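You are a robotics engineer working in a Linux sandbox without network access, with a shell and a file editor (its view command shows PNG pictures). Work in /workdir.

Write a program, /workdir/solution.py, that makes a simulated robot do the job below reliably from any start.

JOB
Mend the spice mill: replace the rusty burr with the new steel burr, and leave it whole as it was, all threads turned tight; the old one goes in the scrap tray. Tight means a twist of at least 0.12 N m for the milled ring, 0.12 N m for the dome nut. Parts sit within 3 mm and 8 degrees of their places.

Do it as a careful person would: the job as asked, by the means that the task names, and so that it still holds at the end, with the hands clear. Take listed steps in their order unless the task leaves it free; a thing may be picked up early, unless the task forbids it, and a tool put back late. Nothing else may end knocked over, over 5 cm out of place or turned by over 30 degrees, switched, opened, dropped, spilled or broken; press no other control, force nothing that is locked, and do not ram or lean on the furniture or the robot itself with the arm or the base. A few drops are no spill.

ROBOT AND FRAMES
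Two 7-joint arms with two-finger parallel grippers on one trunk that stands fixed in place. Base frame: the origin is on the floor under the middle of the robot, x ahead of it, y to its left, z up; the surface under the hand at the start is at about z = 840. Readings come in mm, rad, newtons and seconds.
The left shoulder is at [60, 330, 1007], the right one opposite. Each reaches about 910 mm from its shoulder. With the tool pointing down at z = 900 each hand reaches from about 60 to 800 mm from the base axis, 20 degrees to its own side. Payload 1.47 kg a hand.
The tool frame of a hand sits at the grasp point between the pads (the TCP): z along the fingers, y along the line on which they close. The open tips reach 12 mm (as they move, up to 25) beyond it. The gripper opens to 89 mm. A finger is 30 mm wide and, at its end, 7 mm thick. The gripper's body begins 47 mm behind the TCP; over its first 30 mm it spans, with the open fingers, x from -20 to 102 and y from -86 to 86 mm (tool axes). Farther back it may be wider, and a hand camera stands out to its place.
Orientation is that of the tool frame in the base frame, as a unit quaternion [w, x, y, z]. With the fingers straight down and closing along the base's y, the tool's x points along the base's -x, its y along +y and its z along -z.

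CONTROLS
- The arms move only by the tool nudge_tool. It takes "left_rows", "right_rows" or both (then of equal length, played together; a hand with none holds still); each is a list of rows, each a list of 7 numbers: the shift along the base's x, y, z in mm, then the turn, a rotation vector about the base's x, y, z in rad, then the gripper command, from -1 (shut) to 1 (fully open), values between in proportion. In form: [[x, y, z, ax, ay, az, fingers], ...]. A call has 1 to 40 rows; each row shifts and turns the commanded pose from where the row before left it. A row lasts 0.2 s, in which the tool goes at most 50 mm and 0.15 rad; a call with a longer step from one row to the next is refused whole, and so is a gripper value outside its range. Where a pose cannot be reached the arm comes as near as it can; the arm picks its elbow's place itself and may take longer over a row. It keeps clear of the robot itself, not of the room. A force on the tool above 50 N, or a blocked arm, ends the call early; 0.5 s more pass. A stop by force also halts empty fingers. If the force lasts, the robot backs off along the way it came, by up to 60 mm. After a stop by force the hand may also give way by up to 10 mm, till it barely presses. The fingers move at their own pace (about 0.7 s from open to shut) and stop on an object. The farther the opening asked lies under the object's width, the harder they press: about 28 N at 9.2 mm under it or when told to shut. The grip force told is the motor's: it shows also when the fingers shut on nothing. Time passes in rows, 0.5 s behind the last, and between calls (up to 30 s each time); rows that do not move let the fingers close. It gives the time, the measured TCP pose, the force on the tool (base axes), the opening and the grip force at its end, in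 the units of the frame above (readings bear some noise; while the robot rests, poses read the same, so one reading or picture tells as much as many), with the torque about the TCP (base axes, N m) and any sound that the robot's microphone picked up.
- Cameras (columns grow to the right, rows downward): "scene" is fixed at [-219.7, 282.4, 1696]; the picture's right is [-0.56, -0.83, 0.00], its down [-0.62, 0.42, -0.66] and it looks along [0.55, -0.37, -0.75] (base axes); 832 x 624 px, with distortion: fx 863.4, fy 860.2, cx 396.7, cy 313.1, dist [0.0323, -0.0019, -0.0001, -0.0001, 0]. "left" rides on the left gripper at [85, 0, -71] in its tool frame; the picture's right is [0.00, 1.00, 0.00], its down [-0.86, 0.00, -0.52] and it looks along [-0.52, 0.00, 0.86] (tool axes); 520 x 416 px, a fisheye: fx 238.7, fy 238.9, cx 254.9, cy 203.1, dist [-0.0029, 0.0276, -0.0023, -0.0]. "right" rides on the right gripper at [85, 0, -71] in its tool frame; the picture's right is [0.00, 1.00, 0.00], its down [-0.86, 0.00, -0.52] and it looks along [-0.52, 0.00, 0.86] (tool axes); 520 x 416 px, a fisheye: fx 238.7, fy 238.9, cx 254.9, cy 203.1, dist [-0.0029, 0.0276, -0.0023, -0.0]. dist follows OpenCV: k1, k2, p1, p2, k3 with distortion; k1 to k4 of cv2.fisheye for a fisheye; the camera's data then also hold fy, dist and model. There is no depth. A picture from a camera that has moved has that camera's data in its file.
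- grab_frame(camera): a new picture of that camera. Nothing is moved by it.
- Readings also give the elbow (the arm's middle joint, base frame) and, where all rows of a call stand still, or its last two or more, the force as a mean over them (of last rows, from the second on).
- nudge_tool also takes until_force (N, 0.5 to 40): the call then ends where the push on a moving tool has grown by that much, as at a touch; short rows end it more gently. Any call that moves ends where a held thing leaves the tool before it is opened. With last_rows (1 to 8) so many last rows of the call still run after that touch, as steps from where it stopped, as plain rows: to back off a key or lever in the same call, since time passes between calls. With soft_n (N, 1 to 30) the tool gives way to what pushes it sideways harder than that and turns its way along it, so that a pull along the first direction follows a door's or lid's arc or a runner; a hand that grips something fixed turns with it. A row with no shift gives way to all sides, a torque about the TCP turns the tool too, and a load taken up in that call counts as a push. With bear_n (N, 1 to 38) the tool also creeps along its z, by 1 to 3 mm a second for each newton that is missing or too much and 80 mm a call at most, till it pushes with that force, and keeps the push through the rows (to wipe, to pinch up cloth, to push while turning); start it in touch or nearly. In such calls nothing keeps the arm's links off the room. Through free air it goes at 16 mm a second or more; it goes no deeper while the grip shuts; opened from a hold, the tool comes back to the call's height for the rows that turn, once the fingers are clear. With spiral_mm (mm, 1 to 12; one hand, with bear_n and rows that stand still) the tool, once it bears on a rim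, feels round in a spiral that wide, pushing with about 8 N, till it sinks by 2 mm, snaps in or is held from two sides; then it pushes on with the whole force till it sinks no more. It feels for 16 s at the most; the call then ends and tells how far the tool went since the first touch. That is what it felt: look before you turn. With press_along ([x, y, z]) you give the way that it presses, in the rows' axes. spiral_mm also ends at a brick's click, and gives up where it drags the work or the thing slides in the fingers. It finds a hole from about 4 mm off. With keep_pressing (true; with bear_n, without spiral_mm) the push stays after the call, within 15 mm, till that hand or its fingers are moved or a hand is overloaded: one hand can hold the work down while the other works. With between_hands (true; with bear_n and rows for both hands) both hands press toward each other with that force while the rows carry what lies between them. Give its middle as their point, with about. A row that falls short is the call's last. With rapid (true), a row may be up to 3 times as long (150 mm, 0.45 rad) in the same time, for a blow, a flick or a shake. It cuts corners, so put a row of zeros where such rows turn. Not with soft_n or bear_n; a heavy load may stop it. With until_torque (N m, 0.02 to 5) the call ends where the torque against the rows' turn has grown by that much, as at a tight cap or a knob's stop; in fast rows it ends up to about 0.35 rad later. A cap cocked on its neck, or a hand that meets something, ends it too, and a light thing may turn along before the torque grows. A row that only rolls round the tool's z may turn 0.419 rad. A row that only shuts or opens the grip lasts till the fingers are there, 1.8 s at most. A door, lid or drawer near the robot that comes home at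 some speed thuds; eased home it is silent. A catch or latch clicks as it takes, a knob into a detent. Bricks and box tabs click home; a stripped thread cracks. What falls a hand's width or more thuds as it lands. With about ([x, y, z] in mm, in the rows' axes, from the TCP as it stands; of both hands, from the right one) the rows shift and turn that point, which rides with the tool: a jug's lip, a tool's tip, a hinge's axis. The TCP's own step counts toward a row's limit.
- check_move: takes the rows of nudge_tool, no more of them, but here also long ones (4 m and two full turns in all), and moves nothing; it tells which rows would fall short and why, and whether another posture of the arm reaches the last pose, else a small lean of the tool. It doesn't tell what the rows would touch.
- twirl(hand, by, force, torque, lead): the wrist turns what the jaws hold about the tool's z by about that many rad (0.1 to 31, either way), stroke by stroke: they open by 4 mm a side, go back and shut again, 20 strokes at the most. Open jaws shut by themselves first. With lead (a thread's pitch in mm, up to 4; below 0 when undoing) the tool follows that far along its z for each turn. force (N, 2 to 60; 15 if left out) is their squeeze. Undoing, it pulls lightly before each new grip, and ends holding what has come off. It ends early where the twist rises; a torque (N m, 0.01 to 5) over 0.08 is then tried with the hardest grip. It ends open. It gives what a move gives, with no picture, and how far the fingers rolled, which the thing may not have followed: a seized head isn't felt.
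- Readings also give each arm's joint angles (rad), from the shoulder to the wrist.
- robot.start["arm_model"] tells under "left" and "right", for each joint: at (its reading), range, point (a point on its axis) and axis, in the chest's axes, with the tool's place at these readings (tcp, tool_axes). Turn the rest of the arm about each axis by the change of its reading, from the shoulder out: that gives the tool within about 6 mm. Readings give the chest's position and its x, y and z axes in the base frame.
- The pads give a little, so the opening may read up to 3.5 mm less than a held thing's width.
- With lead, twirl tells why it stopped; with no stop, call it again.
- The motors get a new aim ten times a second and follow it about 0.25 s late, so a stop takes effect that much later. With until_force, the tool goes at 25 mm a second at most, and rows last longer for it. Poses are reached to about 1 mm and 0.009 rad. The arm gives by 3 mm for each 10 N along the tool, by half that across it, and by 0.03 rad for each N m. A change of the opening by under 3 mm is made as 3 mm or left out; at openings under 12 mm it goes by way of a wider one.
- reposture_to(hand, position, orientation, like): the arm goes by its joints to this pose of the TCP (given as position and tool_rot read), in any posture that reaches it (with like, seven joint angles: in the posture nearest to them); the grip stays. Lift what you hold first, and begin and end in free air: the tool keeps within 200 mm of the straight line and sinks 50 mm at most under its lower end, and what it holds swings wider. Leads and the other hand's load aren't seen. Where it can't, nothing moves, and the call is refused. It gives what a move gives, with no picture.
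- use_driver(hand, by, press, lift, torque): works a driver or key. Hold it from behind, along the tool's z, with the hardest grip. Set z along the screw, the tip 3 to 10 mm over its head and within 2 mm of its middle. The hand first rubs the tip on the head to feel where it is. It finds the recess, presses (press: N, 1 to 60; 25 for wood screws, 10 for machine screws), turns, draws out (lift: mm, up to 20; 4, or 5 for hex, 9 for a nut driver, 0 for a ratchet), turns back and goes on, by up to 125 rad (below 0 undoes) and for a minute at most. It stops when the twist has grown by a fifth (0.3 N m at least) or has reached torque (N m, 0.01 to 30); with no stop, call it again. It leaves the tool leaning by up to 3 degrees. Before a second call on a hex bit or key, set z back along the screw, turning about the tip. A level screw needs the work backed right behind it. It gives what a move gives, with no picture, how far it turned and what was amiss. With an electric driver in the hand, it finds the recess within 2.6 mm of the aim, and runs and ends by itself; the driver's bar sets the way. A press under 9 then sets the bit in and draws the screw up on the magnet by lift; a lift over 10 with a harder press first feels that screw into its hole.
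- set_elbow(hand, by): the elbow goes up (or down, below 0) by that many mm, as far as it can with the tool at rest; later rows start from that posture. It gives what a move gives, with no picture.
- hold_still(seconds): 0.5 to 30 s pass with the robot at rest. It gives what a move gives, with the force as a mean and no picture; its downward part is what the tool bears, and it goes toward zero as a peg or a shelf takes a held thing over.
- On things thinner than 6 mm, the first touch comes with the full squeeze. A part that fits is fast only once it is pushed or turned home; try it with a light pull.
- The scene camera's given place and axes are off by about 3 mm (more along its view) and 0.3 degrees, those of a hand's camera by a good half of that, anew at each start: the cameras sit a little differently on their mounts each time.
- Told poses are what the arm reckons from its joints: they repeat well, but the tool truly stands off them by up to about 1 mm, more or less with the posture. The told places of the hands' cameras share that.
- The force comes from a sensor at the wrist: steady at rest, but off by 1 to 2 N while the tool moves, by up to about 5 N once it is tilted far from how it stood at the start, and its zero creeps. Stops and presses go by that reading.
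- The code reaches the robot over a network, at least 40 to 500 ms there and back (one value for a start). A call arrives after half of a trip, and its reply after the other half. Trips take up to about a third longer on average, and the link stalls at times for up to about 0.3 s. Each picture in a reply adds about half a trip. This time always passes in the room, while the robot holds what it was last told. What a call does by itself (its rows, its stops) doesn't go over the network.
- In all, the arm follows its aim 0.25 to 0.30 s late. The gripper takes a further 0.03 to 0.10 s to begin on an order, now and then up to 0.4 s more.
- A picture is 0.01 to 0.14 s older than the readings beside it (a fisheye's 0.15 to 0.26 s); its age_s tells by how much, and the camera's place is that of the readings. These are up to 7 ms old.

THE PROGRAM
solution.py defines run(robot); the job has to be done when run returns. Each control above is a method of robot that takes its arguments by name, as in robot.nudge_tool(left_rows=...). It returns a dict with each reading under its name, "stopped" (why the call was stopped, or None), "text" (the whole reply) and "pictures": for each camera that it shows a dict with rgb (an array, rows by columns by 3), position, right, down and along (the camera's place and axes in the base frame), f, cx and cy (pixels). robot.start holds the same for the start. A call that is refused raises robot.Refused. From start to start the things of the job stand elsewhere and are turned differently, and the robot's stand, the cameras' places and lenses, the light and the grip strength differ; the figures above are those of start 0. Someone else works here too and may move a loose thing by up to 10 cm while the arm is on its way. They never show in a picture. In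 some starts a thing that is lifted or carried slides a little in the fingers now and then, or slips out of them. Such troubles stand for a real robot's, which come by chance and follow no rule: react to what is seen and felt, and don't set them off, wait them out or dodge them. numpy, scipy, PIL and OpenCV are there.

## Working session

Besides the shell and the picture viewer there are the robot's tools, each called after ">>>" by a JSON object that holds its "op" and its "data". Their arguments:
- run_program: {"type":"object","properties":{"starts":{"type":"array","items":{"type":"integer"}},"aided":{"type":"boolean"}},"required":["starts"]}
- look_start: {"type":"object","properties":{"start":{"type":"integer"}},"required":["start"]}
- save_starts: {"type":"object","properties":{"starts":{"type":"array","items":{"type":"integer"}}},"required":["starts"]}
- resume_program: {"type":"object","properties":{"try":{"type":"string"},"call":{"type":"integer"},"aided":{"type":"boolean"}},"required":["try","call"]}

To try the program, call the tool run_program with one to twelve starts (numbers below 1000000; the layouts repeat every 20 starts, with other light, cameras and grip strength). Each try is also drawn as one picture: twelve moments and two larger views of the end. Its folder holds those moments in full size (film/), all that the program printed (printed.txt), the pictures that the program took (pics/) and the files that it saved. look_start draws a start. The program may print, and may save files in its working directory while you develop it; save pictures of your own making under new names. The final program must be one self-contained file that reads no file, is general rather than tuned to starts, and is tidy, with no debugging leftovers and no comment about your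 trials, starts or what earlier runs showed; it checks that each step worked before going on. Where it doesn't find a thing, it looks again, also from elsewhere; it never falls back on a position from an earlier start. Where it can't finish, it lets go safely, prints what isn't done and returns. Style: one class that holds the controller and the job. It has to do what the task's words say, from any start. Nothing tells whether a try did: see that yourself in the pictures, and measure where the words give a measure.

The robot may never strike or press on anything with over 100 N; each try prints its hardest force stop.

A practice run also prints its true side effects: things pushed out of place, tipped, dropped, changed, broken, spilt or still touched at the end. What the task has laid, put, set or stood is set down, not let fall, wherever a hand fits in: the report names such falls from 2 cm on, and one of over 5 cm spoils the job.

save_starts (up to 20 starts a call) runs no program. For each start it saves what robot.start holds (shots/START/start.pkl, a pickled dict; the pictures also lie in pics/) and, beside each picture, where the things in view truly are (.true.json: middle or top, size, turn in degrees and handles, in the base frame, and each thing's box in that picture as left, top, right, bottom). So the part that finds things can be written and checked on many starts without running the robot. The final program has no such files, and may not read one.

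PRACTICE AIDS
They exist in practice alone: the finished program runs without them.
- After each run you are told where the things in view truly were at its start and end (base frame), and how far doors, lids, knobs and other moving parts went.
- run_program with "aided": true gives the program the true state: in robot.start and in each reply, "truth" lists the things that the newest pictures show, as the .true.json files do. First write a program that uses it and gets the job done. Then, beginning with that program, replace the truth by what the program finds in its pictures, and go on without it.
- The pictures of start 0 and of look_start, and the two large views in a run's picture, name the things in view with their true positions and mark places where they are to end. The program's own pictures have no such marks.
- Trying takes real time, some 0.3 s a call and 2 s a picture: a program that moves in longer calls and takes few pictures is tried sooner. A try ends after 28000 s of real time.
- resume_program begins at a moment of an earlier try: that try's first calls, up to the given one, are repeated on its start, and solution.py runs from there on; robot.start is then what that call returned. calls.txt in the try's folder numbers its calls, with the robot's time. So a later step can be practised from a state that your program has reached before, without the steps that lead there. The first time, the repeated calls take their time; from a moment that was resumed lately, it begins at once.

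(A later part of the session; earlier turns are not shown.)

```bash
cd /workdir/work/v2; cat tail.py dev.py build.sh short.py lib.py; ls ../v1; ls /workdir/runs
```

```text
def run(robot):
    MillJob(robot).run()


import json, traceback, re, sys
SHORT = {'dome nut': 'dome nut', 'crank': 'mill crank', 'milled ring': 'milled ring', 'hopper': 'mill hopper', 'brass spacer': 'brass spacer', 'rusty burr': 'rusty burr', 'steel burr': 'new steel burr', 'mill': 'spice mill base', 'scrap tray': 'scrap tray'}
class Spy:
    def __init__(s, robot):
        s.r = robot; s.start = robot.start; s.Refused = robot.Refused; s.T = {}; s.n = 0; s.f = open('log.txt', 'w'); s.pics = []; s.clock = 0
        s.truth(robot.start); s.gf = [0]
    def truth(s, rep):
        for t in rep.get('truth', []) or []:
            if 'centre' in t and t['name'] != 'walnut': s.T[t['name']] = t
    def tstr(s, part):
        t = s.T.get(SHORT.get(part.name))
        return '' if t is None else 'TRUE %s y%d t%d z%s' % ([int(v) for v in t['centre'][:2]], t['yaw'], t['tilt'], int(t['foot_top_z'][0]))
    def log(s, *a):
        print(*a, file=s.f); s.f.flush()
    def __getattr__(s, name):
        def f(**kw):
            if s.n > 2000: raise SystemError('call limit')
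            rep = getattr(s.r, name)(**kw); s.n += 1; s.truth(rep); s.clock = rep.get('clock', s.clock)
            fr = sys._getframe(1); names = []
            while fr and len(names) < 3:
                if fr.f_code.co_name not in ('play', 'move', 'glide', '<lambda>', 'picture', '<genexpr>', 'wrap'): names.append(fr.f_code.co_name)
                fr = fr.f_back
            if name == 'grab_frame':
                s.pics.append(dict(n=s.n, cam=kw['camera'], tag='<'.join(names), T={k: [v['centre'], v['yaw'], v['tilt'], v['foot_top_z']] for k, v in s.T.items() if 'yaw' in v and 'tilt' in v}))
                json.dump(s.pics, open('pics_truth.json', 'w'))
                s.log(s.n, s.clock, 'PIC', len(s.pics) - 1, '<'.join(names))
            elif name == 'check_move':
                if 'every row is in reach' not in rep['text']: s.log(s.n, 'CHECK', '<'.join(names), rep['text'][:200].replace('\n', ' | '))
            elif 'left_position' in rep:
                extra = [l for l in rep['text'].split('\n') if not re.match(r'(left|right)[_ ](position|tool_rot|force|mean|torque|width|grasp|joint|elbow)|clock|chest', l)]
                ex = ' | '.join(extra).replace('the force on the tool changed by as much as was asked', 'FORCE').replace("; the commanded pose now lies on the row's line, as far along as the tool got", '').replace('; the commanded pose is now the measured one', '').replace(' (left hand)', '')
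                q = rep['left_joint angles']; s.gf.append(rep['left_grasp_force'])
                s.log(s.n, s.clock, '<'.join(names[:2]), 'p', *rep['left_position'], 'F', *np.round(rep.get('left_mean force', rep['left_force']), 1), 'tz', rep['left_torque'][2], 'w', rep['left_width'], 'q', round(q[0], 2), round(q[6], 2), ex[:260])
                if 'spiral_mm' in kw: print('spiral', s.n, end='; ')
            return rep
        return f

def show(v):
    if isinstance(v, Sight): return 'S(%.2f %s h%.1f t%.0f)' % (v.score, v.foot.round(1), math.degrees(MillJob.heading_of(v.rot)), math.degrees(math.acos(np.clip(v.rot.apply(UP)[2], -1, 1))))
    if isinstance(v, Part): return v.name
    if isinstance(v, dict): return 'pic'
    if isinstance(v, (list, tuple)): return '[' + ' '.join(show(x) for x in v[:4]) + ']'
    if isinstance(v, np.ndarray): return str(v.round(1)) if v.size < 5 else 'arr'
    if isinstance(v, float): return '%.2f' % v
    return str(v) if isinstance(v, (bool, int, type(None), np.bool_)) else '.'
def traced(name):
    fn = getattr(MillJob, name)
    def wrap(s, *a, **k):
        try: r = fn(s, *a, **k)
        except Exception as e:
            s.robot.log('   ##', name, 'RAISED', repr(e))
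            if name == 'carry' or name == 'survey': s.robot.log(traceback.format_exc())
            raise
        part = next((x for x in a if isinstance(x, Part)), s.held)
        s.robot.log('   ##', name, *[show(x) for x in a[:3]], '->', show(r), 'axis', s.axis.round(1), s.robot.tstr(part) if part else s.robot.tstr(PLATE), 'shift %s' % s.camera_shift.round(1) if name == 'calibrate' else '')
        return r
    setattr(MillJob, name, wrap)
for _n in 'sight scan mill_from_above calibrate inspect find_tray locate free_spot stance grip tighten start_thread thread_onto_spindle set_down carry survey after_slip rusty stand_up'.split():
    if hasattr(MillJob, _n) and _n != 'sight': traced(_n)

def run(robot):
    spy = Spy(robot); job = MillJob(spy)
    try:
        job.run(); print('END', spy.clock, spy.n, 'gf', max(spy.gf))
    except Exception as e:
        print('CRASH', spy.n, spy.clock, repr(e)); spy.log(traceback.format_exc())
cd /workdir/work/v2; cat head.py arm.py see.py job.py ${@:-tail.py} > /workdir/solution.py; python -m pyflakes /workdir/solution.py 2>/dev/null; python -c "import ast;ast.parse(open('/workdir/solution.py').read())"; wc -l /workdir/solution.py
_steps = MillJob.steps
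MillJob.steps = lambda s: list(_steps(s))[:1]
import sys; sys.path.insert(0,'..')
import data,cam,glob,json,time
exec(open('head.py').read()+'class V:\n'+open('see.py').read())
v=V(); np.set_printoptions(precision=1,suppress=True,linewidth=200)
def load(f):
    p=cam.load(f); p['position']=np.array(p['position'],float); return p
def overlay(p,part,s,size=380,half=None,draw=True):
    mid=np.r_[s.foot[:2],s.foot[2]]+s.rot.apply(UP)*part.height/2
    sh=v.sketch(part,s.foot,s.rot,p['position'],mid)
    half=half or 8+max(np.abs(c).max() for c,_ in sh); sc=size/2/half
    im=np.clip(np.exp(v.plan_view(p,mid,size//2,sc))-25,0,255).astype(np.uint8)
    cv=np.zeros(im.shape[:2],np.uint8)
    for c,shade in sh: cv2.fillConvexPoly(cv,cv2.convexHull(np.round((c*sc+size//2)*16).astype(np.int32)),100*shade,8,4)
    if draw: im[cv2.Canny(cv,40,80)>0]=(0,255,255)
    im=np.ascontiguousarray(im[::-1]); cv2.putText(im,'%.2f'%s.score,(4,18),0,0.6,(255,255,255),2)
    return im
def grid(ims,cols,f='../o.png'):
    ims=list(ims)
    while len(ims)%cols: ims.append(ims[0]*0)
    cam.save(f,np.vstack([np.hstack(ims[i:i+cols]) for i in range(0,len(ims),cols)]))
core.py
dev.py
exp1.py
002_start13
003_start13
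004_start13
005_start13
006_start13
007_start13
008_start13
009_start13
010_start13
011_start13
015_start1
015_start13
015_start16
015_start8
017_start0
017_start10
017_start16
017_start17
017_start18
017_start2
017_start21
017_start3
017_start4
017_start6
017_start8
017_start9
018_start17
018_start2
019_start12
019_start14
019_start15
019_start16
019_start17
019_start18
019_start19
019_start21
```

```bash
cd /workdir/work/v1; cat core.py
```

```text
import math
from collections import namedtuple

import cv2
import numpy as np
from scipy.spatial.transform import Rotation

TABLE = 840.0
SPINDLE_TOP = TABLE + 167.0
FULL_OPENING = 88.8
STROKES = 13
QUARTER = math.pi / 2
DOWN = Rotation.from_quat([0, 1, 0, 0])
UP = np.array([0.0, 0.0, 1.0])

# seat: height of the foot over the table in the whole mill; hold: the foot in tool axes when gripped
Part = namedtuple("Part", "name width radius height seat hold lean pitch turns")
LEAN = math.radians(30)
NUT = Part("dome nut", 22, 11, 19, 158, (0, 0, 27.0), 0.0, 1.0, 6.0)
CRANK = Part("mill crank", 18, 9, 12, 146, (0, 0, 26.8), 0.0, 0, 0)
RING = Part("milled ring", 32, 16, 10, 136, (0, 0, 26.5), 0.0, 1.25, 6.0)
HOPPER = Part("mill hopper", 20, 44, 66, 70, (0, 0, 77.5), 0.0, 0, 0)
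SPACER = Part("brass spacer", 16, 8, 21.5, 99, (0, 0, 33.0), 0.0, 0, 0)
OLD_BURR = Part("rusty burr", 18, 17, 29, 70, (-18.75, 0, 44.5), LEAN, 0, 0)
NEW_BURR = OLD_BURR._replace(name="new steel burr")


class MillJob:
    def __init__(self, robot):
        self.robot = robot
        self.state = dict(robot.start)
        self.opening = self.state["left_width"]
        self.held = None
        self.foot = None
        self.places = {}
        self.turns = {}
        self.on_mill = [OLD_BURR, SPACER, HOPPER, RING, CRANK, NUT]
        self.felt = []
        self.take_measured_pose()

    # ------------------------------------------------------------ the arm
    @staticmethod
    def orientation(yaw, lean):
        return Rotation.from_euler("z", yaw) * DOWN * Rotation.from_euler("y", lean)

    def measured(self):
        w, x, y, z = self.state["left_tool_rot"]
        return np.array(self.state["left_position"], float), Rotation.from_quat([x, y, z, w])

    def wrist(self):
        return self.state["left_joint angles"][6]

    def force(self):
        return np.array(self.state.get("left_mean force", self.state["left_force"]), float)

    def take_measured_pose(self):
        self.aim, self.aim_rot = self.measured()
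        ahead, across, _ = self.aim_rot.as_matrix().T
        yaw = math.atan2(-across[0], across[1])
        self.yaw = yaw + math.tau * round((self.wrist() + 3.0 - yaw) / math.tau)
        self.lean = math.asin(ahead[2])

    def play(self, poses, **options):
        """Run rows through (position, yaw, lean, opening) poses; return why they stopped, if they did."""
        for first in range(0, len(poses), 40):
            rows = []
            for position, yaw, lean, opening in poses[first:first + 40]:
                rot = self.orientation(yaw, lean)
                turn = (rot * self.aim_rot.inv()).as_rotvec()
                fingers = min(1.0, 2 * opening / FULL_OPENING - 1)
                rows.append([float(v) for v in (*np.round(position - self.aim, 6), *np.round(turn, 8), fingers)])
                self.aim, self.aim_rot = np.array(position, float), rot
                self.yaw, self.lean, self.opening = yaw, lean, opening
            reply = self.robot.nudge_tool(left_rows=rows, **options)
            self.state.pop("left_mean force", None)
            self.state.update(reply)
            stopped = reply["stopped"]
            if stopped or "bear_n" in options:
                self.take_measured_pose()
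            if self.held and self.opening < self.held.width and self.state["left_width"] < self.held.width - 5:
                raise InterruptedError(f"the {self.held.name} slipped out")
            if stopped:
                return stopped
        return None

    def path(self, position=None, yaw=None, lean=None, opening=None, step=40.0, turn=0.3, rest=0, start=None):
        """Poses along a straight line from the commanded pose (or from start)."""
        start = start or (self.aim, self.yaw, self.lean, self.opening)
        end = [a if b is None else b for a, b in zip(start, (position, yaw, lean, opening))]
        shift = np.asarray(end[0], float) - start[0]
        swing, tip = end[1] - start[1], end[2] - start[2]
        if max(abs(start[2]), abs(end[2])) > 0.03 or np.linalg.norm(shift) * turn > 0.5 * abs(swing):
            turn = min(turn, 0.135)
        count = max(1, math.ceil(max(np.linalg.norm(shift) / step, math.hypot(swing, tip) / turn)))
        shares = [i / count for i in range(1, count + 1)] + [1.0] * rest
        return [(start[0] + s * shift, start[1] + s * swing, start[2] + s * tip, end[3]) for s in shares]

    def move(self, position=None, yaw=None, lean=None, opening=None, step=40.0, turn=0.3, rest=0, **options):
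        return self.play(self.path(position, yaw, lean, opening, step, turn, rest), **options)

    def glide(self, position=None, yaw=None, lean=None, opening=None, step=40.0):
        """A move through free air that has to arrive."""
        stopped = self.move(position, yaw, lean, opening, step)
        if stopped or np.linalg.norm(self.measured()[0] - self.aim) > 6:
            raise RuntimeError(f"the arm did not get to {self.aim.round()}")

    def travel(self, position, yaw, lean, height, opening=None):
        """Up to the given height, across, and down to the position."""
        height = max(height, position[2])
        if self.aim[2] < height - 1:
            self.glide(np.r_[self.aim[:2], height], step=30)
        self.glide(np.r_[position[:2], height], yaw, lean, opening)
        if position[2] < height - 1:
            self.glide(position)

    def point(self, in_tool):
        position, rot = self.measured()
        return position + rot.apply(in_tool)

    def tcp_for(self, in_tool, place, yaw, lean):
        return np.asarray(place, float) - self.orientation(yaw, lean).apply(in_tool)

    def centre(self, in_tool, xy):
        """Correct the aim until a point that rides with the tool stands over xy."""
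        for _ in range(2):
            error = np.asarray(xy) - self.point(in_tool)[:2]
            if np.linalg.norm(error) < 0.55:
                break
            self.move(self.aim + np.r_[error * (1 - 0.4 / np.linalg.norm(error)), 0])

    def shut_on(self, part):
        self.move(opening=0, rest=1)
        return abs(self.state["left_width"] - part.width + 0.5) < 3

    def release(self, part):
        self.held = None
        self.move(opening=part.width + 12, rest=1)

    # ------------------------------------------------------------ the spindle's axis, by feel
    def feel_axis(self):
        """A grip on a part that sits on the spindle tells where the axis is along the closing line."""
        position, rot = self.measured()
        across = rot.apply([0, 1, 0])[:2]
        self.felt.append((across, across @ position[:2]))
        lines = np.array([a for a, _ in self.felt])
        gaps = np.array([b for _, b in self.felt]) - lines @ self.axis_seen
        self.axis = self.axis_seen + np.linalg.solve(lines.T @ lines + 0.3 * np.eye(2), lines.T @ gaps)

    # ------------------------------------------------------------ threads
    def on_thread(self, part, idle):
        """Pull lightly: a part on its thread holds the hand back."""
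        low = self.aim.copy()
        self.move(low + 2.5 * UP, rest=3)
        holds = self.force()[2] - idle < -1.7
        if holds:
            self.move(low)
        return holds

    def regrip(self, part, swing):
        """Let go of a part on the thread, roll the wrist back and grip it again; return the force with no load."""
        self.held = None
        loose = self.path(opening=part.width + 10, rest=1)
        self.play(loose + self.path(np.r_[self.axis, self.aim[2]], self.yaw + swing, turn=0.4, rest=3, start=loose[-1]))
        idle, self.idle_twist = self.force()[2], self.state["left_torque"][2]
        if not self.shut_on(part):
            raise RuntimeError(f"lost hold of the {part.name}")
        self.held = part
        self.feel_axis()
        return idle

    def stroke(self, part, swing, turn, **options):
        """Turn the held part along its thread; return the angle made and why it stopped."""
        before = self.yaw
        stopped = self.move(np.r_[self.axis, self.aim[2] + part.pitch * swing / math.tau], before + swing, turn=turn, rest=2, **options)
        return abs(self.yaw - before), stopped

    def unscrew(self, part):
        for _ in range(STROKES):
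            idle = self.regrip(part, -2.2 - self.wrist())
            self.stroke(part, 2.2 - self.wrist(), 0.4)
            self.feel_axis()
            if not self.on_thread(part, idle):
                return
        raise RuntimeError(f"the {part.name} does not come off")

    def screw_on(self, part, idle):
        """Start the thread and turn it tight; return False, with the part still held, if it does not take."""
        self.move(self.aim - 1.2 * UP, rest=2)
        turned, _ = self.stroke(part, -2.2 - self.wrist(), 0.2, until_torque=0.1)
        if not self.on_thread(part, idle):
            return False
        self.move(self.aim + 1.0 * UP)
        for _ in range(STROKES):
            self.regrip(part, 2.2 - self.wrist())
            near_seat = turned > (part.turns - 1.2) * math.tau
            angle, stopped = self.stroke(part, -2.2 - self.wrist(), 0.15 if near_seat else 0.4, until_torque=0.08)
            turned += angle
            if stopped and self.tighten():
                self.turned = turned
                return True
        raise RuntimeError(f"the {part.name} does not get tight")

    def tighten(self):
        """Turn on in small steps until the twist that the wrist feels at rest is well over the one asked for."""
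        twists = []
        for _ in range(10):
            self.move(yaw=self.yaw - 0.08)
            twists.append(self.state["left_torque"][2] - self.idle_twist)
            if twists[-1] > 0.22 or sum(t > 0.155 for t in twists) >= 2:
                return True
            if len(twists) > 3 and max(twists) < 0.05:
                break
        return max(twists) > 0.145

    # ------------------------------------------------------------ taking and putting
    def clear_height(self, part=None):
        """The TCP height at which the fingers, or the part they hold, pass over the mill."""
        top = TABLE + 179 if CRANK in self.on_mill else SPINDLE_TOP
        return top + 12 + (max(27, -self.orientation(0, part.lean).apply(part.hold)[2]) if part else 27)

    def grip_yaw(self, part, place):
        return QUARTER

    def take(self, part):
        mounted = part in self.on_mill
        for _ in range(4):
            place = self.look_at(part)
            yaw = self.grip_yaw(part, place)
            goal = self.tcp_for(part.hold, place, yaw, part.lean)
            over = goal + UP * ((SPINDLE_TOP - place[2] if mounted and part.lean else part.height if part is not HOPPER else 14) + 6)
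            self.glide(over, yaw, part.lean, part.width + 14)
            self.centre(part.hold, place[:2])
            stopped = self.move(self.aim + (goal[2] - over[2]) * UP, step=5, until_force=6)
            if not stopped:
                self.centre(part.hold, place[:2])
                position, rot = self.measured()
                if self.shut_on(part):
                    self.held = part
                    break
            self.move(self.aim + (over[2] - self.aim[2]) * UP, opening=part.width + 14, step=15)
        else:
            raise RuntimeError(f"could not get hold of the {part.name}")
        position, rot = self.measured()
        self.foot = rot.inv().apply(place - position) * [1, 0, 1]
        if mounted:
            self.feel_axis()
            if part.pitch:
                self.unscrew(part)
            rise = SPINDLE_TOP + 6 - self.point(self.foot)[2]
            if self.move(self.aim + rise * UP, step=5, until_force=10):
                raise RuntimeError(f"the {part.name} sticks on the spindle")
            self.on_mill.remove(part)
        else:
            self.glide(self.aim + 20 * UP, step=8)

    def set_down(self, part, place):
        yaw = self.grip_yaw(part, place)
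        self.places[part] = np.array(place)
        self.travel(self.tcp_for(self.foot, place + 10 * UP, yaw, part.lean), yaw, part.lean, self.clear_height(part))
        self.note("above", part, 0)
        if not self.move(self.aim - 16 * UP, step=2, until_force=3):
            raise RuntimeError(f"felt nothing under the {part.name}")
        self.places[part] = np.r_[self.point(self.foot)[:2], place[2]]
        self.release(part)
        self.glide(self.aim + 40 * UP, step=20)

    def fit(self, part):
        yaw = self.grip_yaw(part, self.axis)
        tcp = self.tcp_for(self.foot, np.r_[self.axis, SPINDLE_TOP + 8], yaw, part.lean)
        self.travel(tcp, yaw, part.lean, self.clear_height(part))
        if part.pitch:
            self.glide(yaw=self.yaw + 2.2 - self.wrist())
        self.move(rest=3)
        self.note("over", part, 0)
        idle = self.force()[2]
        goal = TABLE + part.seat + part.pitch * part.turns
        for attempt in range(6):
            if attempt == 0:
                self.centre(self.foot, self.axis)
            stopped = self.move(self.aim + (goal - 5 - self.point(self.foot)[2]) * UP, step=2.5, until_force=3.5)
            left = self.point(self.foot)[2] - goal
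            self.note("in", part, left)
            if left > (1.5 if part is NUT else 4):
                self.move(rest=3, bear_n=6, spiral_mm=2.5, press_along=[0, 0, -1])
                self.note("spiral", part, self.point(self.foot)[2] - goal)
                continue
            if not part.pitch or self.screw_on(part, idle):
                break
            self.glide(self.aim + 5 * UP, self.yaw + 2.2 - self.wrist())
            self.centre(self.foot, self.axis)
        else:
            raise RuntimeError(f"the {part.name} does not go on")
        self.release(part)
        self.on_mill.append(part)
        self.glide(np.r_[self.aim[:2], self.clear_height() + 10], step=15)

    def carry(self, part, put):
        for _ in range(4):
            try:
                self.take(part)
                put(part)
                return
            except InterruptedError as trouble:
                print(trouble)
                self.held = None
                self.after_slip(part)
        raise RuntimeError(f"the {part.name} keeps slipping")

    def run(self):
        self.survey()
        for part in (NUT, CRANK, RING, HOPPER, SPACER):
            self.carry(part, lambda p: self.set_down(p, self.parking(p)))
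        self.carry(OLD_BURR, lambda p: self.set_down(p, self.tray_floor()))
        for part in (NEW_BURR, SPACER, HOPPER, RING, CRANK, NUT):
            self.carry(part, self.fit)
        self.glide(np.r_[self.aim[:2], 1150])
```

```bash
cd /workdir/runs; ls 019_start12; grep -n -E "start_thread|on_thread|thread_onto" 019_start12/log.txt | cut -c1-200 | head -60
```

```text
calls.txt
film
film.png
log.txt
pics
pics_truth.json
printed.txt
solution.py
79:68 126.1 on_thread<unscrew p 371.2 -80.3 1035.9 F -0.3 0.4 -0.2 tz 0.01 w 21.2 q 0.74 2.18 
166:143 268.0 on_thread<unscrew p 370.0 -79.5 1014.1 F -0.5 0.7 -0.3 tz 0.01 w 31.2 q 1.02 2.17 
284:238 404.1 centre<thread_onto_spindle p 369.6 -73.7 1067.6 F -0.6 0.3 -1.1 tz 0.04 w 17.6 q 1.8 -0.77 
285:239 404.9 centre<thread_onto_spindle p 370.9 -73.0 1067.4 F -0.4 0.5 -1.2 tz 0.02 w 17.6 q 1.8 -0.77 
286:240 413.6 thread_onto_spindle<fit p 370.8 -73.6 967.6 F -1.6 -0.1 -0.9 tz 0.01 w 17.6 q 1.96 -0.98 
287:241 415.3 thread_onto_spindle<fit p 370.6 -73.4 958.0 F -0.7 0.7 -0.3 tz 0.02 w 17.6 q 1.99 -1.02 stopped in row 6: FORCE
288:   ## thread_onto_spindle -> True axis [370.3 -79.8] TRUE [371, -80] y104 t0 z910 
315:263 447.6 thread_onto_spindle<fit p 370.4 -80.0 971.8 F -0.6 0.1 0.2 tz 0.01 w 16.0 q 1.84 -0.82 stopped in row 35: FORCE
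316:   ## thread_onto_spindle -> True axis [370.3 -79.8] TRUE [370, -80] y-90 t1 z939 
344:286 475.2 centre<thread_onto_spindle p 370.1 -80.3 1098.1 F -0.8 0.2 -3.2 tz 0.0 w 20.0 q 1.8 -0.78 
345:287 483.8 thread_onto_spindle<fit p 370.0 -80.7 997.4 F -0.5 0.2 -3.0 tz 0.01 w 20.0 q 1.83 -0.79 
346:288 485.7 thread_onto_spindle<fit p 370.2 -80.1 987.7 F -0.6 0.5 -2.6 tz 0.01 w 20.0 q 1.82 -0.79 stopped in row 6: FORCE
347:   ## thread_onto_spindle -> True axis [370.3 -79.8] TRUE [370, -80] y-90 t0 z910 
374:310 510.3 centre<thread_onto_spindle p 370.6 -79.6 1045.5 F -0.8 0.7 -0.6 tz 0.02 w 31.6 q 1.84 -0.79 
375:311 511.1 centre<thread_onto_spindle p 370.6 -79.6 1045.6 F -0.7 0.8 -0.6 tz 0.02 w 31.6 q 1.84 -0.79 
376:312 515.0 thread_onto_spindle<fit p 370.1 -80.2 1010.3 F -0.3 0.7 0.1 tz 0.02 w 31.6 q 1.86 -0.81 stopped in row 16: FORCE
377:   ## thread_onto_spindle -> True axis [370.3 -79.8] TRUE [370, -80] y-5 t0 z983 
378:313 515.8 start_thread<fit p 370.1 -80.2 1010.3 F 0.2 0.2 -2.6 tz 0.02 w 31.6 q 1.86 -0.81 
379:314 518.0 start_thread<fit p 369.9 -79.8 1011.5 F -0.9 0.5 -0.4 tz -0.32 w 31.2 q 2.12 1.89 
380:315 519.2 start_thread<fit p 369.9 -79.9 1011.5 F -1.8 1.1 3.2 tz -0.33 w 31.2 q 2.12 1.9 
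381:316 526.1 stroke<start_thread p 369.9 -80.1 1010.5 F -0.7 0.8 2.3 tz -0.01 w 31.2 q 1.7 -1.84 
382:317 527.5 on_thread<start_thread p 370.0 -80.1 1010.5 F -2.8 1.0 -1.4 tz 0.0 w 31.2 q 1.7 -1.84 
383:   ## start_thread milled ring -0.59 -> False axis [370.3 -79.8] TRUE [370, -80] y123 t0 z983 
402:332 549.4 on_thread<unscrew p 368.5 -76.0 1013.2 F -0.7 0.5 -0.5 tz 0.01 w 31.2 q 2.11 1.98 
408:338 560.9 thread_onto_spindle<fit p 368.4 -77.1 1010.4 F -0.3 -0.3 -0.2 tz 0.01 w 31.2 q 1.79 -0.76 stopped in row 16: FORCE
409:   ## thread_onto_spindle -> True axis [368.5 -76.3] TRUE [368, -76] y-149 t0 z983 
410:339 561.7 start_thread<fit p 368.4 -77.0 1010.4 F 0.5 -2.6 -2.4 tz 0.02 w 31.2 q 1.79 -0.76 
411:340 563.9 start_thread<fit p 368.6 -76.5 1011.8 F 1.3 -1.5 0.8 tz -0.23 w 31.6 q 2.12 2.0 
412:341 565.2 start_thread<fit p 368.6 -76.5 1011.8 F -1.0 -1.0 3.6 tz -0.16 w 31.6 q 2.12 2.0 
413:342 570.4 stroke<start_thread p 368.4 -76.4 1011.1 F -0.9 -1.8 3.8 tz 0.03 w 31.6 q 1.68 -1.97 
414:343 571.8 on_thread<start_thread p 368.4 -76.4 1011.1 F 0.5 -3.4 -1.3 tz 0.03 w 31.6 q 1.68 -1.97 
415:   ## start_thread milled ring -0.45 -> False axis [368.5 -76.3] TRUE [369, -76] y-27 t0 z983 
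436:360 595.1 on_thread<unscrew p 365.9 -71.8 1013.0 F -0.6 0.4 -0.6 tz 0.0 w 30.8 q 2.06 2.08 
442:366 606.5 thread_onto_spindle<fit p 365.9 -71.9 1010.2 F -0.4 0.4 -0.1 tz 0.01 w 30.8 q 1.74 -0.73 stopped in row 16: FORCE
443:   ## thread_onto_spindle -> True axis [366.  -71.9] TRUE [366, -72] y56 t0 z983 
444:367 607.3 start_thread<fit p 365.8 -71.9 1010.2 F -0.2 -0.2 -2.4 tz 0.01 w 30.8 q 1.74 -0.73 
445:368 609.5 start_thread<fit p 365.7 -72.6 1011.1 F 0.7 -0.5 -0.3 tz -0.3 w 31.6 q 2.04 2.1 
446:369 610.8 start_thread<fit p 365.7 -72.6 1011.1 F -0.7 -1.3 3.4 tz -0.21 w 31.6 q 2.04 2.11 
447:370 617.0 stroke<start_thread p 366.8 -71.9 1010.3 F 1.7 0.6 2.1 tz 0.01 w 31.6 q 1.6 -2.09 
448:371 618.4 on_thread<start_thread p 366.8 -71.9 1010.3 F 2.8 -0.9 -1.4 tz 0.01 w 31.6 q 1.6 -2.08 
449:   ## start_thread milled ring -0.49 -> False axis [366.  -71.9] TRUE [366, -72] y171 t0 z983 
473:390 643.3 on_thread<unscrew p 361.2 -68.1 1014.0 F -1.7 0.6 -0.6 tz 0.0 w 31.2 q 1.82 2.17 
479:396 654.7 thread_onto_spindle<fit p 359.9 -68.1 1011.4 F -0.9 0.0 0.0 tz -0.02 w 31.2 q 1.61 -0.7 stopped in row 16: FORCE
480:   ## thread_onto_spindle -> True axis [360.1 -68.1] TRUE [360, -68] y-101 t0 z983 
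481:397 655.5 start_thread<fit p 360.0 -68.1 1011.4 F -3.2 0.9 -1.9 tz 0.0 w 31.2 q 1.61 -0.7 
482:398 657.8 start_thread<fit p 359.8 -69.0 1012.2 F -1.6 -1.1 -0.1 tz -0.37 w 31.2 q 1.73 2.19 
483:399 659.0 start_thread<fit p 359.8 -69.0 1012.2 F -3.7 -0.1 3.4 tz -0.32 w 31.2 q 1.73 2.19 
484:400 664.4 stroke<start_thread p 360.8 -68.1 1011.1 F -1.1 -0.3 2.0 tz -0.02 w 31.2 q 1.44 -2.16 
485:401 665.8 on_thread<start_thread p 360.8 -68.1 1011.1 F -0.4 -0.5 -2.0 tz -0.02 w 31.2 q 1.44 -2.16 
486:   ## start_thread milled ring -0.62 -> False axis [360.1 -68.1] TRUE [360, -68] y11 t0 z983 
```

View /workdir/start0/pics/000_scene.png

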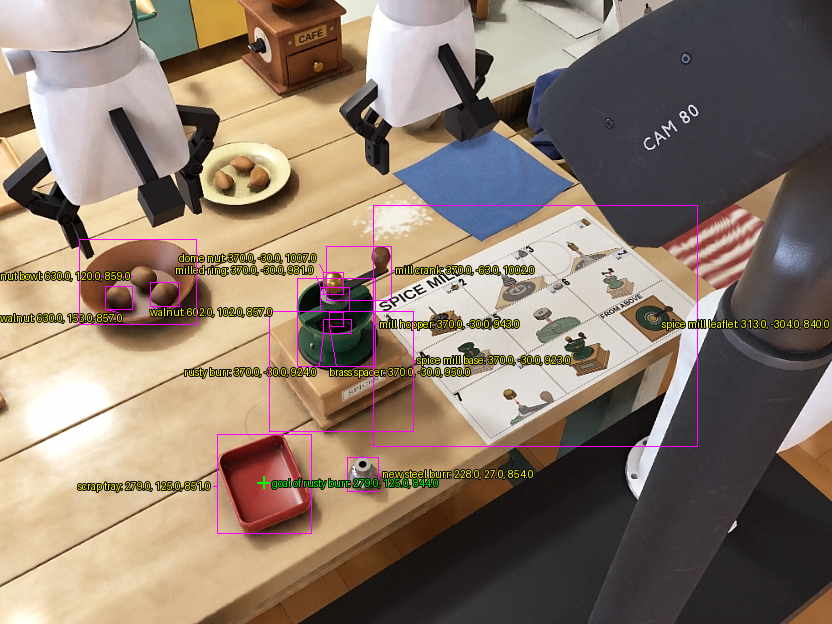

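```bash
cd /workdir/runs; ls 017_start0; grep -n -B3 -A4 -E "on_thread<screw" 017_start0/log.txt 017_start18/log.txt 017_start21/log.txt| cut -c1-200 | head -90
```

```text
calls.txt
film
film.png
log.txt
pics
pics_truth.json
printed.txt
solution.py
017_start0/log.txt-329-   ## in milled ring 0.3 ring [370, -30] y12 t0 z983 foot [370.2 -30.1 983.8] axis [370.15 -30.05]
017_start0/log.txt-330-297 560.5 screw_on<fit p 370.3 -30.0 1010.3 F 0.3 -0.2 2.5 tz -0.02 w 31.6 q 0.54 2.2 
017_start0/log.txt-331-298 566.1 stroke<screw_on p 369.9 -30.0 1009.2 F 0.4 -0.6 0.9 tz -0.02 w 31.6 q 0.53 -2.19 
017_start0/log.txt:332:299 567.9 on_thread<screw_on p 369.9 -30.0 1009.2 F 1.2 -1.5 -3.7 tz -0.02 w 31.6 q 0.53 -2.19 
017_start0/log.txt:333:300 568.9 on_thread<screw_on p 369.9 -30.0 1009.2 F 0.0 -0.1 -0.5 tz -0.02 w 31.6 q 0.53 -2.19 
017_start0/log.txt-334-301 570.0 screw_on<fit p 369.9 -30.0 1009.2 F 0.7 -0.9 -1.7 tz -0.02 w 31.6 q 0.53 -2.19 
017_start0/log.txt-335-302 575.1 regrip<screw_on p 369.3 -30.8 1010.3 F 0.7 -0.6 1.0 tz -0.01 w 42.3 q 0.5 2.2 
017_start0/log.txt-336-303 576.7 shut_on<regrip p 369.7 -31.0 1010.4 F 1.5 -1.0 1.2 tz -0.01 w 31.6 q 0.5 2.2 
017_start0/log.txt-337-304 580.9 stroke<screw_on p 371.2 -30.1 1009.4 F 0.9 1.7 3.1 tz -0.02 w 31.6 q 0.49 -2.2 
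--
017_start0/log.txt-408-   ## in dome nut 0.1 nut [370, -30] y10 t0 z1004 foot [ 370.3  -30.  1004.1] axis [370.12 -30.05]
017_start0/log.txt-409-368 717.7 screw_on<fit p 370.5 -29.7 1031.1 F 1.0 -0.3 3.0 tz 0.02 w 21.5 q 0.43 2.19 
017_start0/log.txt-410-369 723.3 stroke<screw_on p 369.7 -30.2 1030.4 F 0.0 -3.9 0.8 tz 0.0 w 21.5 q 0.46 -2.2 
017_start0/log.txt:411:370 725.0 on_thread<screw_on p 369.8 -30.2 1030.4 F 0.9 -5.0 -2.3 tz 0.0 w 21.5 q 0.46 -2.2 
017_start0/log.txt:412:371 726.0 on_thread<screw_on p 369.8 -30.2 1030.4 F 0.1 -4.0 0.9 tz 0.0 w 21.5 q 0.46 -2.2 
017_start0/log.txt-413-372 727.0 screw_on<fit p 369.8 -30.2 1030.4 F 0.5 -4.5 -0.9 tz 0.01 w 21.5 q 0.46 -2.2 
017_start0/log.txt-414-373 731.2 regrip<screw_on p 370.0 -29.9 1030.9 F 1.1 -0.9 0.3 tz 0.01 w 32.5 q 0.43 2.2 
017_start0/log.txt-415-374 732.6 shut_on<regrip p 370.1 -29.9 1030.9 F 1.4 -1.2 0.4 tz 0.01 w 21.5 q 0.43 2.2 
017_start0/log.txt-416-375 736.7 stroke<screw_on p 369.8 -30.1 1030.2 F 0.3 -2.0 0.9 tz -0.01 w 21.5 q 0.45 -2.2 
--
017_start18/log.txt-339-   ## in milled ring -1.0 ring [470, 20] y56 t0 z983 foot [469.6  20.5 982.5] axis [469.95  20.5 ]
017_start18/log.txt-340-303 519.0 screw_on<fit p 469.7 20.5 1008.9 F -0.2 -0.6 2.0 tz -0.01 w 31.6 q 1.79 1.8 
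017_start18/log.txt-341-304 524.0 stroke<screw_on p 469.6 19.8 1008.0 F 2.0 -2.9 -0.4 tz 0.01 w 31.6 q 1.7 -1.76 
017_start18/log.txt:342:305 525.4 on_thread<screw_on p 469.6 19.8 1008.0 F 0.5 -3.0 -3.4 tz 0.0 w 31.6 q 1.69 -1.77 
017_start18/log.txt:343:306 526.2 on_thread<screw_on p 469.6 19.8 1008.0 F -1.5 -2.5 0.2 tz -0.02 w 31.6 q 1.69 -1.76 
017_start18/log.txt-344-307 526.9 screw_on<fit p 469.6 19.8 1008.0 F 1.7 -3.6 -2.8 tz -0.02 w 31.6 q 1.7 -1.76 
017_start18/log.txt-345-308 531.1 regrip<screw_on p 469.7 20.4 1009.0 F -0.0 -0.5 -0.3 tz -0.01 w 41.5 q 1.8 1.77 
017_start18/log.txt-346-309 532.3 shut_on<regrip p 469.8 20.4 1009.0 F 0.3 -0.4 -0.4 tz 0.0 w 31.6 q 1.8 1.77 
017_start18/log.txt-347-310 535.3 stroke<screw_on p 469.7 19.7 1008.1 F 0.5 -1.7 0.4 tz -0.03 w 31.6 q 1.7 -1.77 
--
017_start18/log.txt-424-   ## in dome nut -0.5 nut [470, 19] y1 t0 z1004 foot [ 469.7   21.  1003.5] axis [469.95  20.5 ]
017_start18/log.txt-425-378 669.3 screw_on<fit p 469.8 20.7 1030.7 F -0.6 -0.7 2.0 tz -0.01 w 21.2 q 1.78 1.81 
017_start18/log.txt-426-379 674.5 stroke<screw_on p 469.6 19.2 1030.0 F -2.0 -2.5 0.9 tz 0.0 w 21.2 q 1.65 -1.76 
017_start18/log.txt:427:380 675.9 on_thread<screw_on p 469.6 19.2 1030.0 F -0.9 -3.3 -2.9 tz -0.03 w 21.2 q 1.65 -1.76 
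017_start18/log.txt:428:381 676.7 on_thread<screw_on p 469.6 19.2 1030.0 F -2.3 -2.7 0.4 tz -0.03 w 21.2 q 1.65 -1.76 
017_start18/log.txt-429-382 677.5 screw_on<fit p 469.6 19.2 1030.0 F -1.7 -3.1 -1.3 tz -0.03 w 21.2 q 1.65 -1.76 
017_start18/log.txt-430-383 681.3 regrip<screw_on p 470.5 20.1 1030.2 F -0.4 -0.8 -0.4 tz -0.01 w 32.5 q 1.79 1.77 
017_start18/log.txt-431-384 682.5 shut_on<regrip p 470.0 19.9 1030.3 F -1.6 -0.6 -0.2 tz 0.0 w 21.2 q 1.79 1.77 
017_start18/log.txt-432-385 685.5 stroke<screw_on p 469.9 19.9 1029.8 F 0.9 -4.1 -0.4 tz -0.01 w 21.2 q 1.66 -1.77 
--
017_start21/log.txt-333-   ## in milled ring 0.4 ring [370, -180] y157 t0 z983 foot [ 371.2 -179.   983.9] axis [ 370.78 -179.41]
017_start21/log.txt-334-299 576.2 screw_on<fit p 371.1 -179.1 1010.0 F 0.7 0.5 2.5 tz 0.01 w 31.1 q 0.96 2.11 
017_start21/log.txt-335-300 581.8 stroke<screw_on p 370.7 -179.5 1008.9 F 0.3 0.7 0.6 tz 0.01 w 31.1 q 0.5 -2.02 
017_start21/log.txt:336:301 583.4 on_thread<screw_on p 370.7 -179.5 1008.9 F 0.6 -0.4 -5.3 tz -0.01 w 31.1 q 0.5 -2.02 
017_start21/log.txt:337:302 584.4 on_thread<screw_on p 370.7 -179.5 1008.9 F 0.0 1.2 -2.0 tz -0.01 w 31.1 q 0.5 -2.02 
017_start21/log.txt-338-303 585.4 screw_on<fit p 370.7 -179.5 1008.9 F 0.4 0.4 -2.0 tz -0.01 w 31.1 q 0.5 -2.02 
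017_start21/log.txt-339-304 589.5 regrip<screw_on p 370.7 -179.4 1010.0 F 0.4 0.5 0.1 tz 0.01 w 41.7 q 0.95 2.02 
017_start21/log.txt-340-305 591.0 shut_on<regrip p 370.7 -179.3 1009.9 F 0.2 0.6 0.1 tz 0.01 w 31.1 q 0.95 2.02 
017_start21/log.txt-341-306 595.6 stroke<screw_on p 370.7 -179.4 1008.7 F 0.5 0.8 0.3 tz -0.01 w 31.1 q 0.5 -2.02 
--
017_start21/log.txt-412-   ## in dome nut -0.1 nut [370, -180] y156 t0 z1004 foot [ 371.  -179.  1003.9] axis [ 370.77 -179.41]
017_start21/log.txt-413-370 732.7 screw_on<fit p 370.9 -179.1 1030.4 F 1.6 3.1 2.3 tz 0.0 w 21.3 q 0.88 2.09 
017_start21/log.txt-414-371 738.7 stroke<screw_on p 370.8 -179.4 1029.6 F 0.2 0.7 0.2 tz -0.02 w 21.3 q 0.46 -2.02 
017_start21/log.txt:415:372 740.3 on_thread<screw_on p 370.8 -179.4 1029.6 F 0.2 0.3 -4.1 tz -0.02 w 21.3 q 0.46 -2.02 
017_start21/log.txt:416:373 741.3 on_thread<screw_on p 370.8 -179.4 1029.6 F -0.1 1.3 -1.5 tz -0.01 w 21.3 q 0.46 -2.02 
017_start21/log.txt-417-374 742.3 screw_on<fit p 370.8 -179.4 1029.6 F 0.2 0.7 -2.1 tz -0.02 w 21.3 q 0.47 -2.02 
017_start21/log.txt-418-375 746.5 regrip<screw_on p 370.2 -179.7 1030.3 F 0.5 0.9 0.2 tz 0.0 w 31.6 q 0.91 2.01 
017_start21/log.txt-419-376 747.9 shut_on<regrip p 370.5 -179.9 1030.3 F 1.2 0.2 0.4 tz 0.01 w 21.3 q 0.91 2.01 
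017_start21/log.txt-420-377 752.1 stroke<screw_on p 371.3 -179.6 1029.4 F 3.1 0.7 0.4 tz 0.01 w 21.3 q 0.46 -2.01 
```

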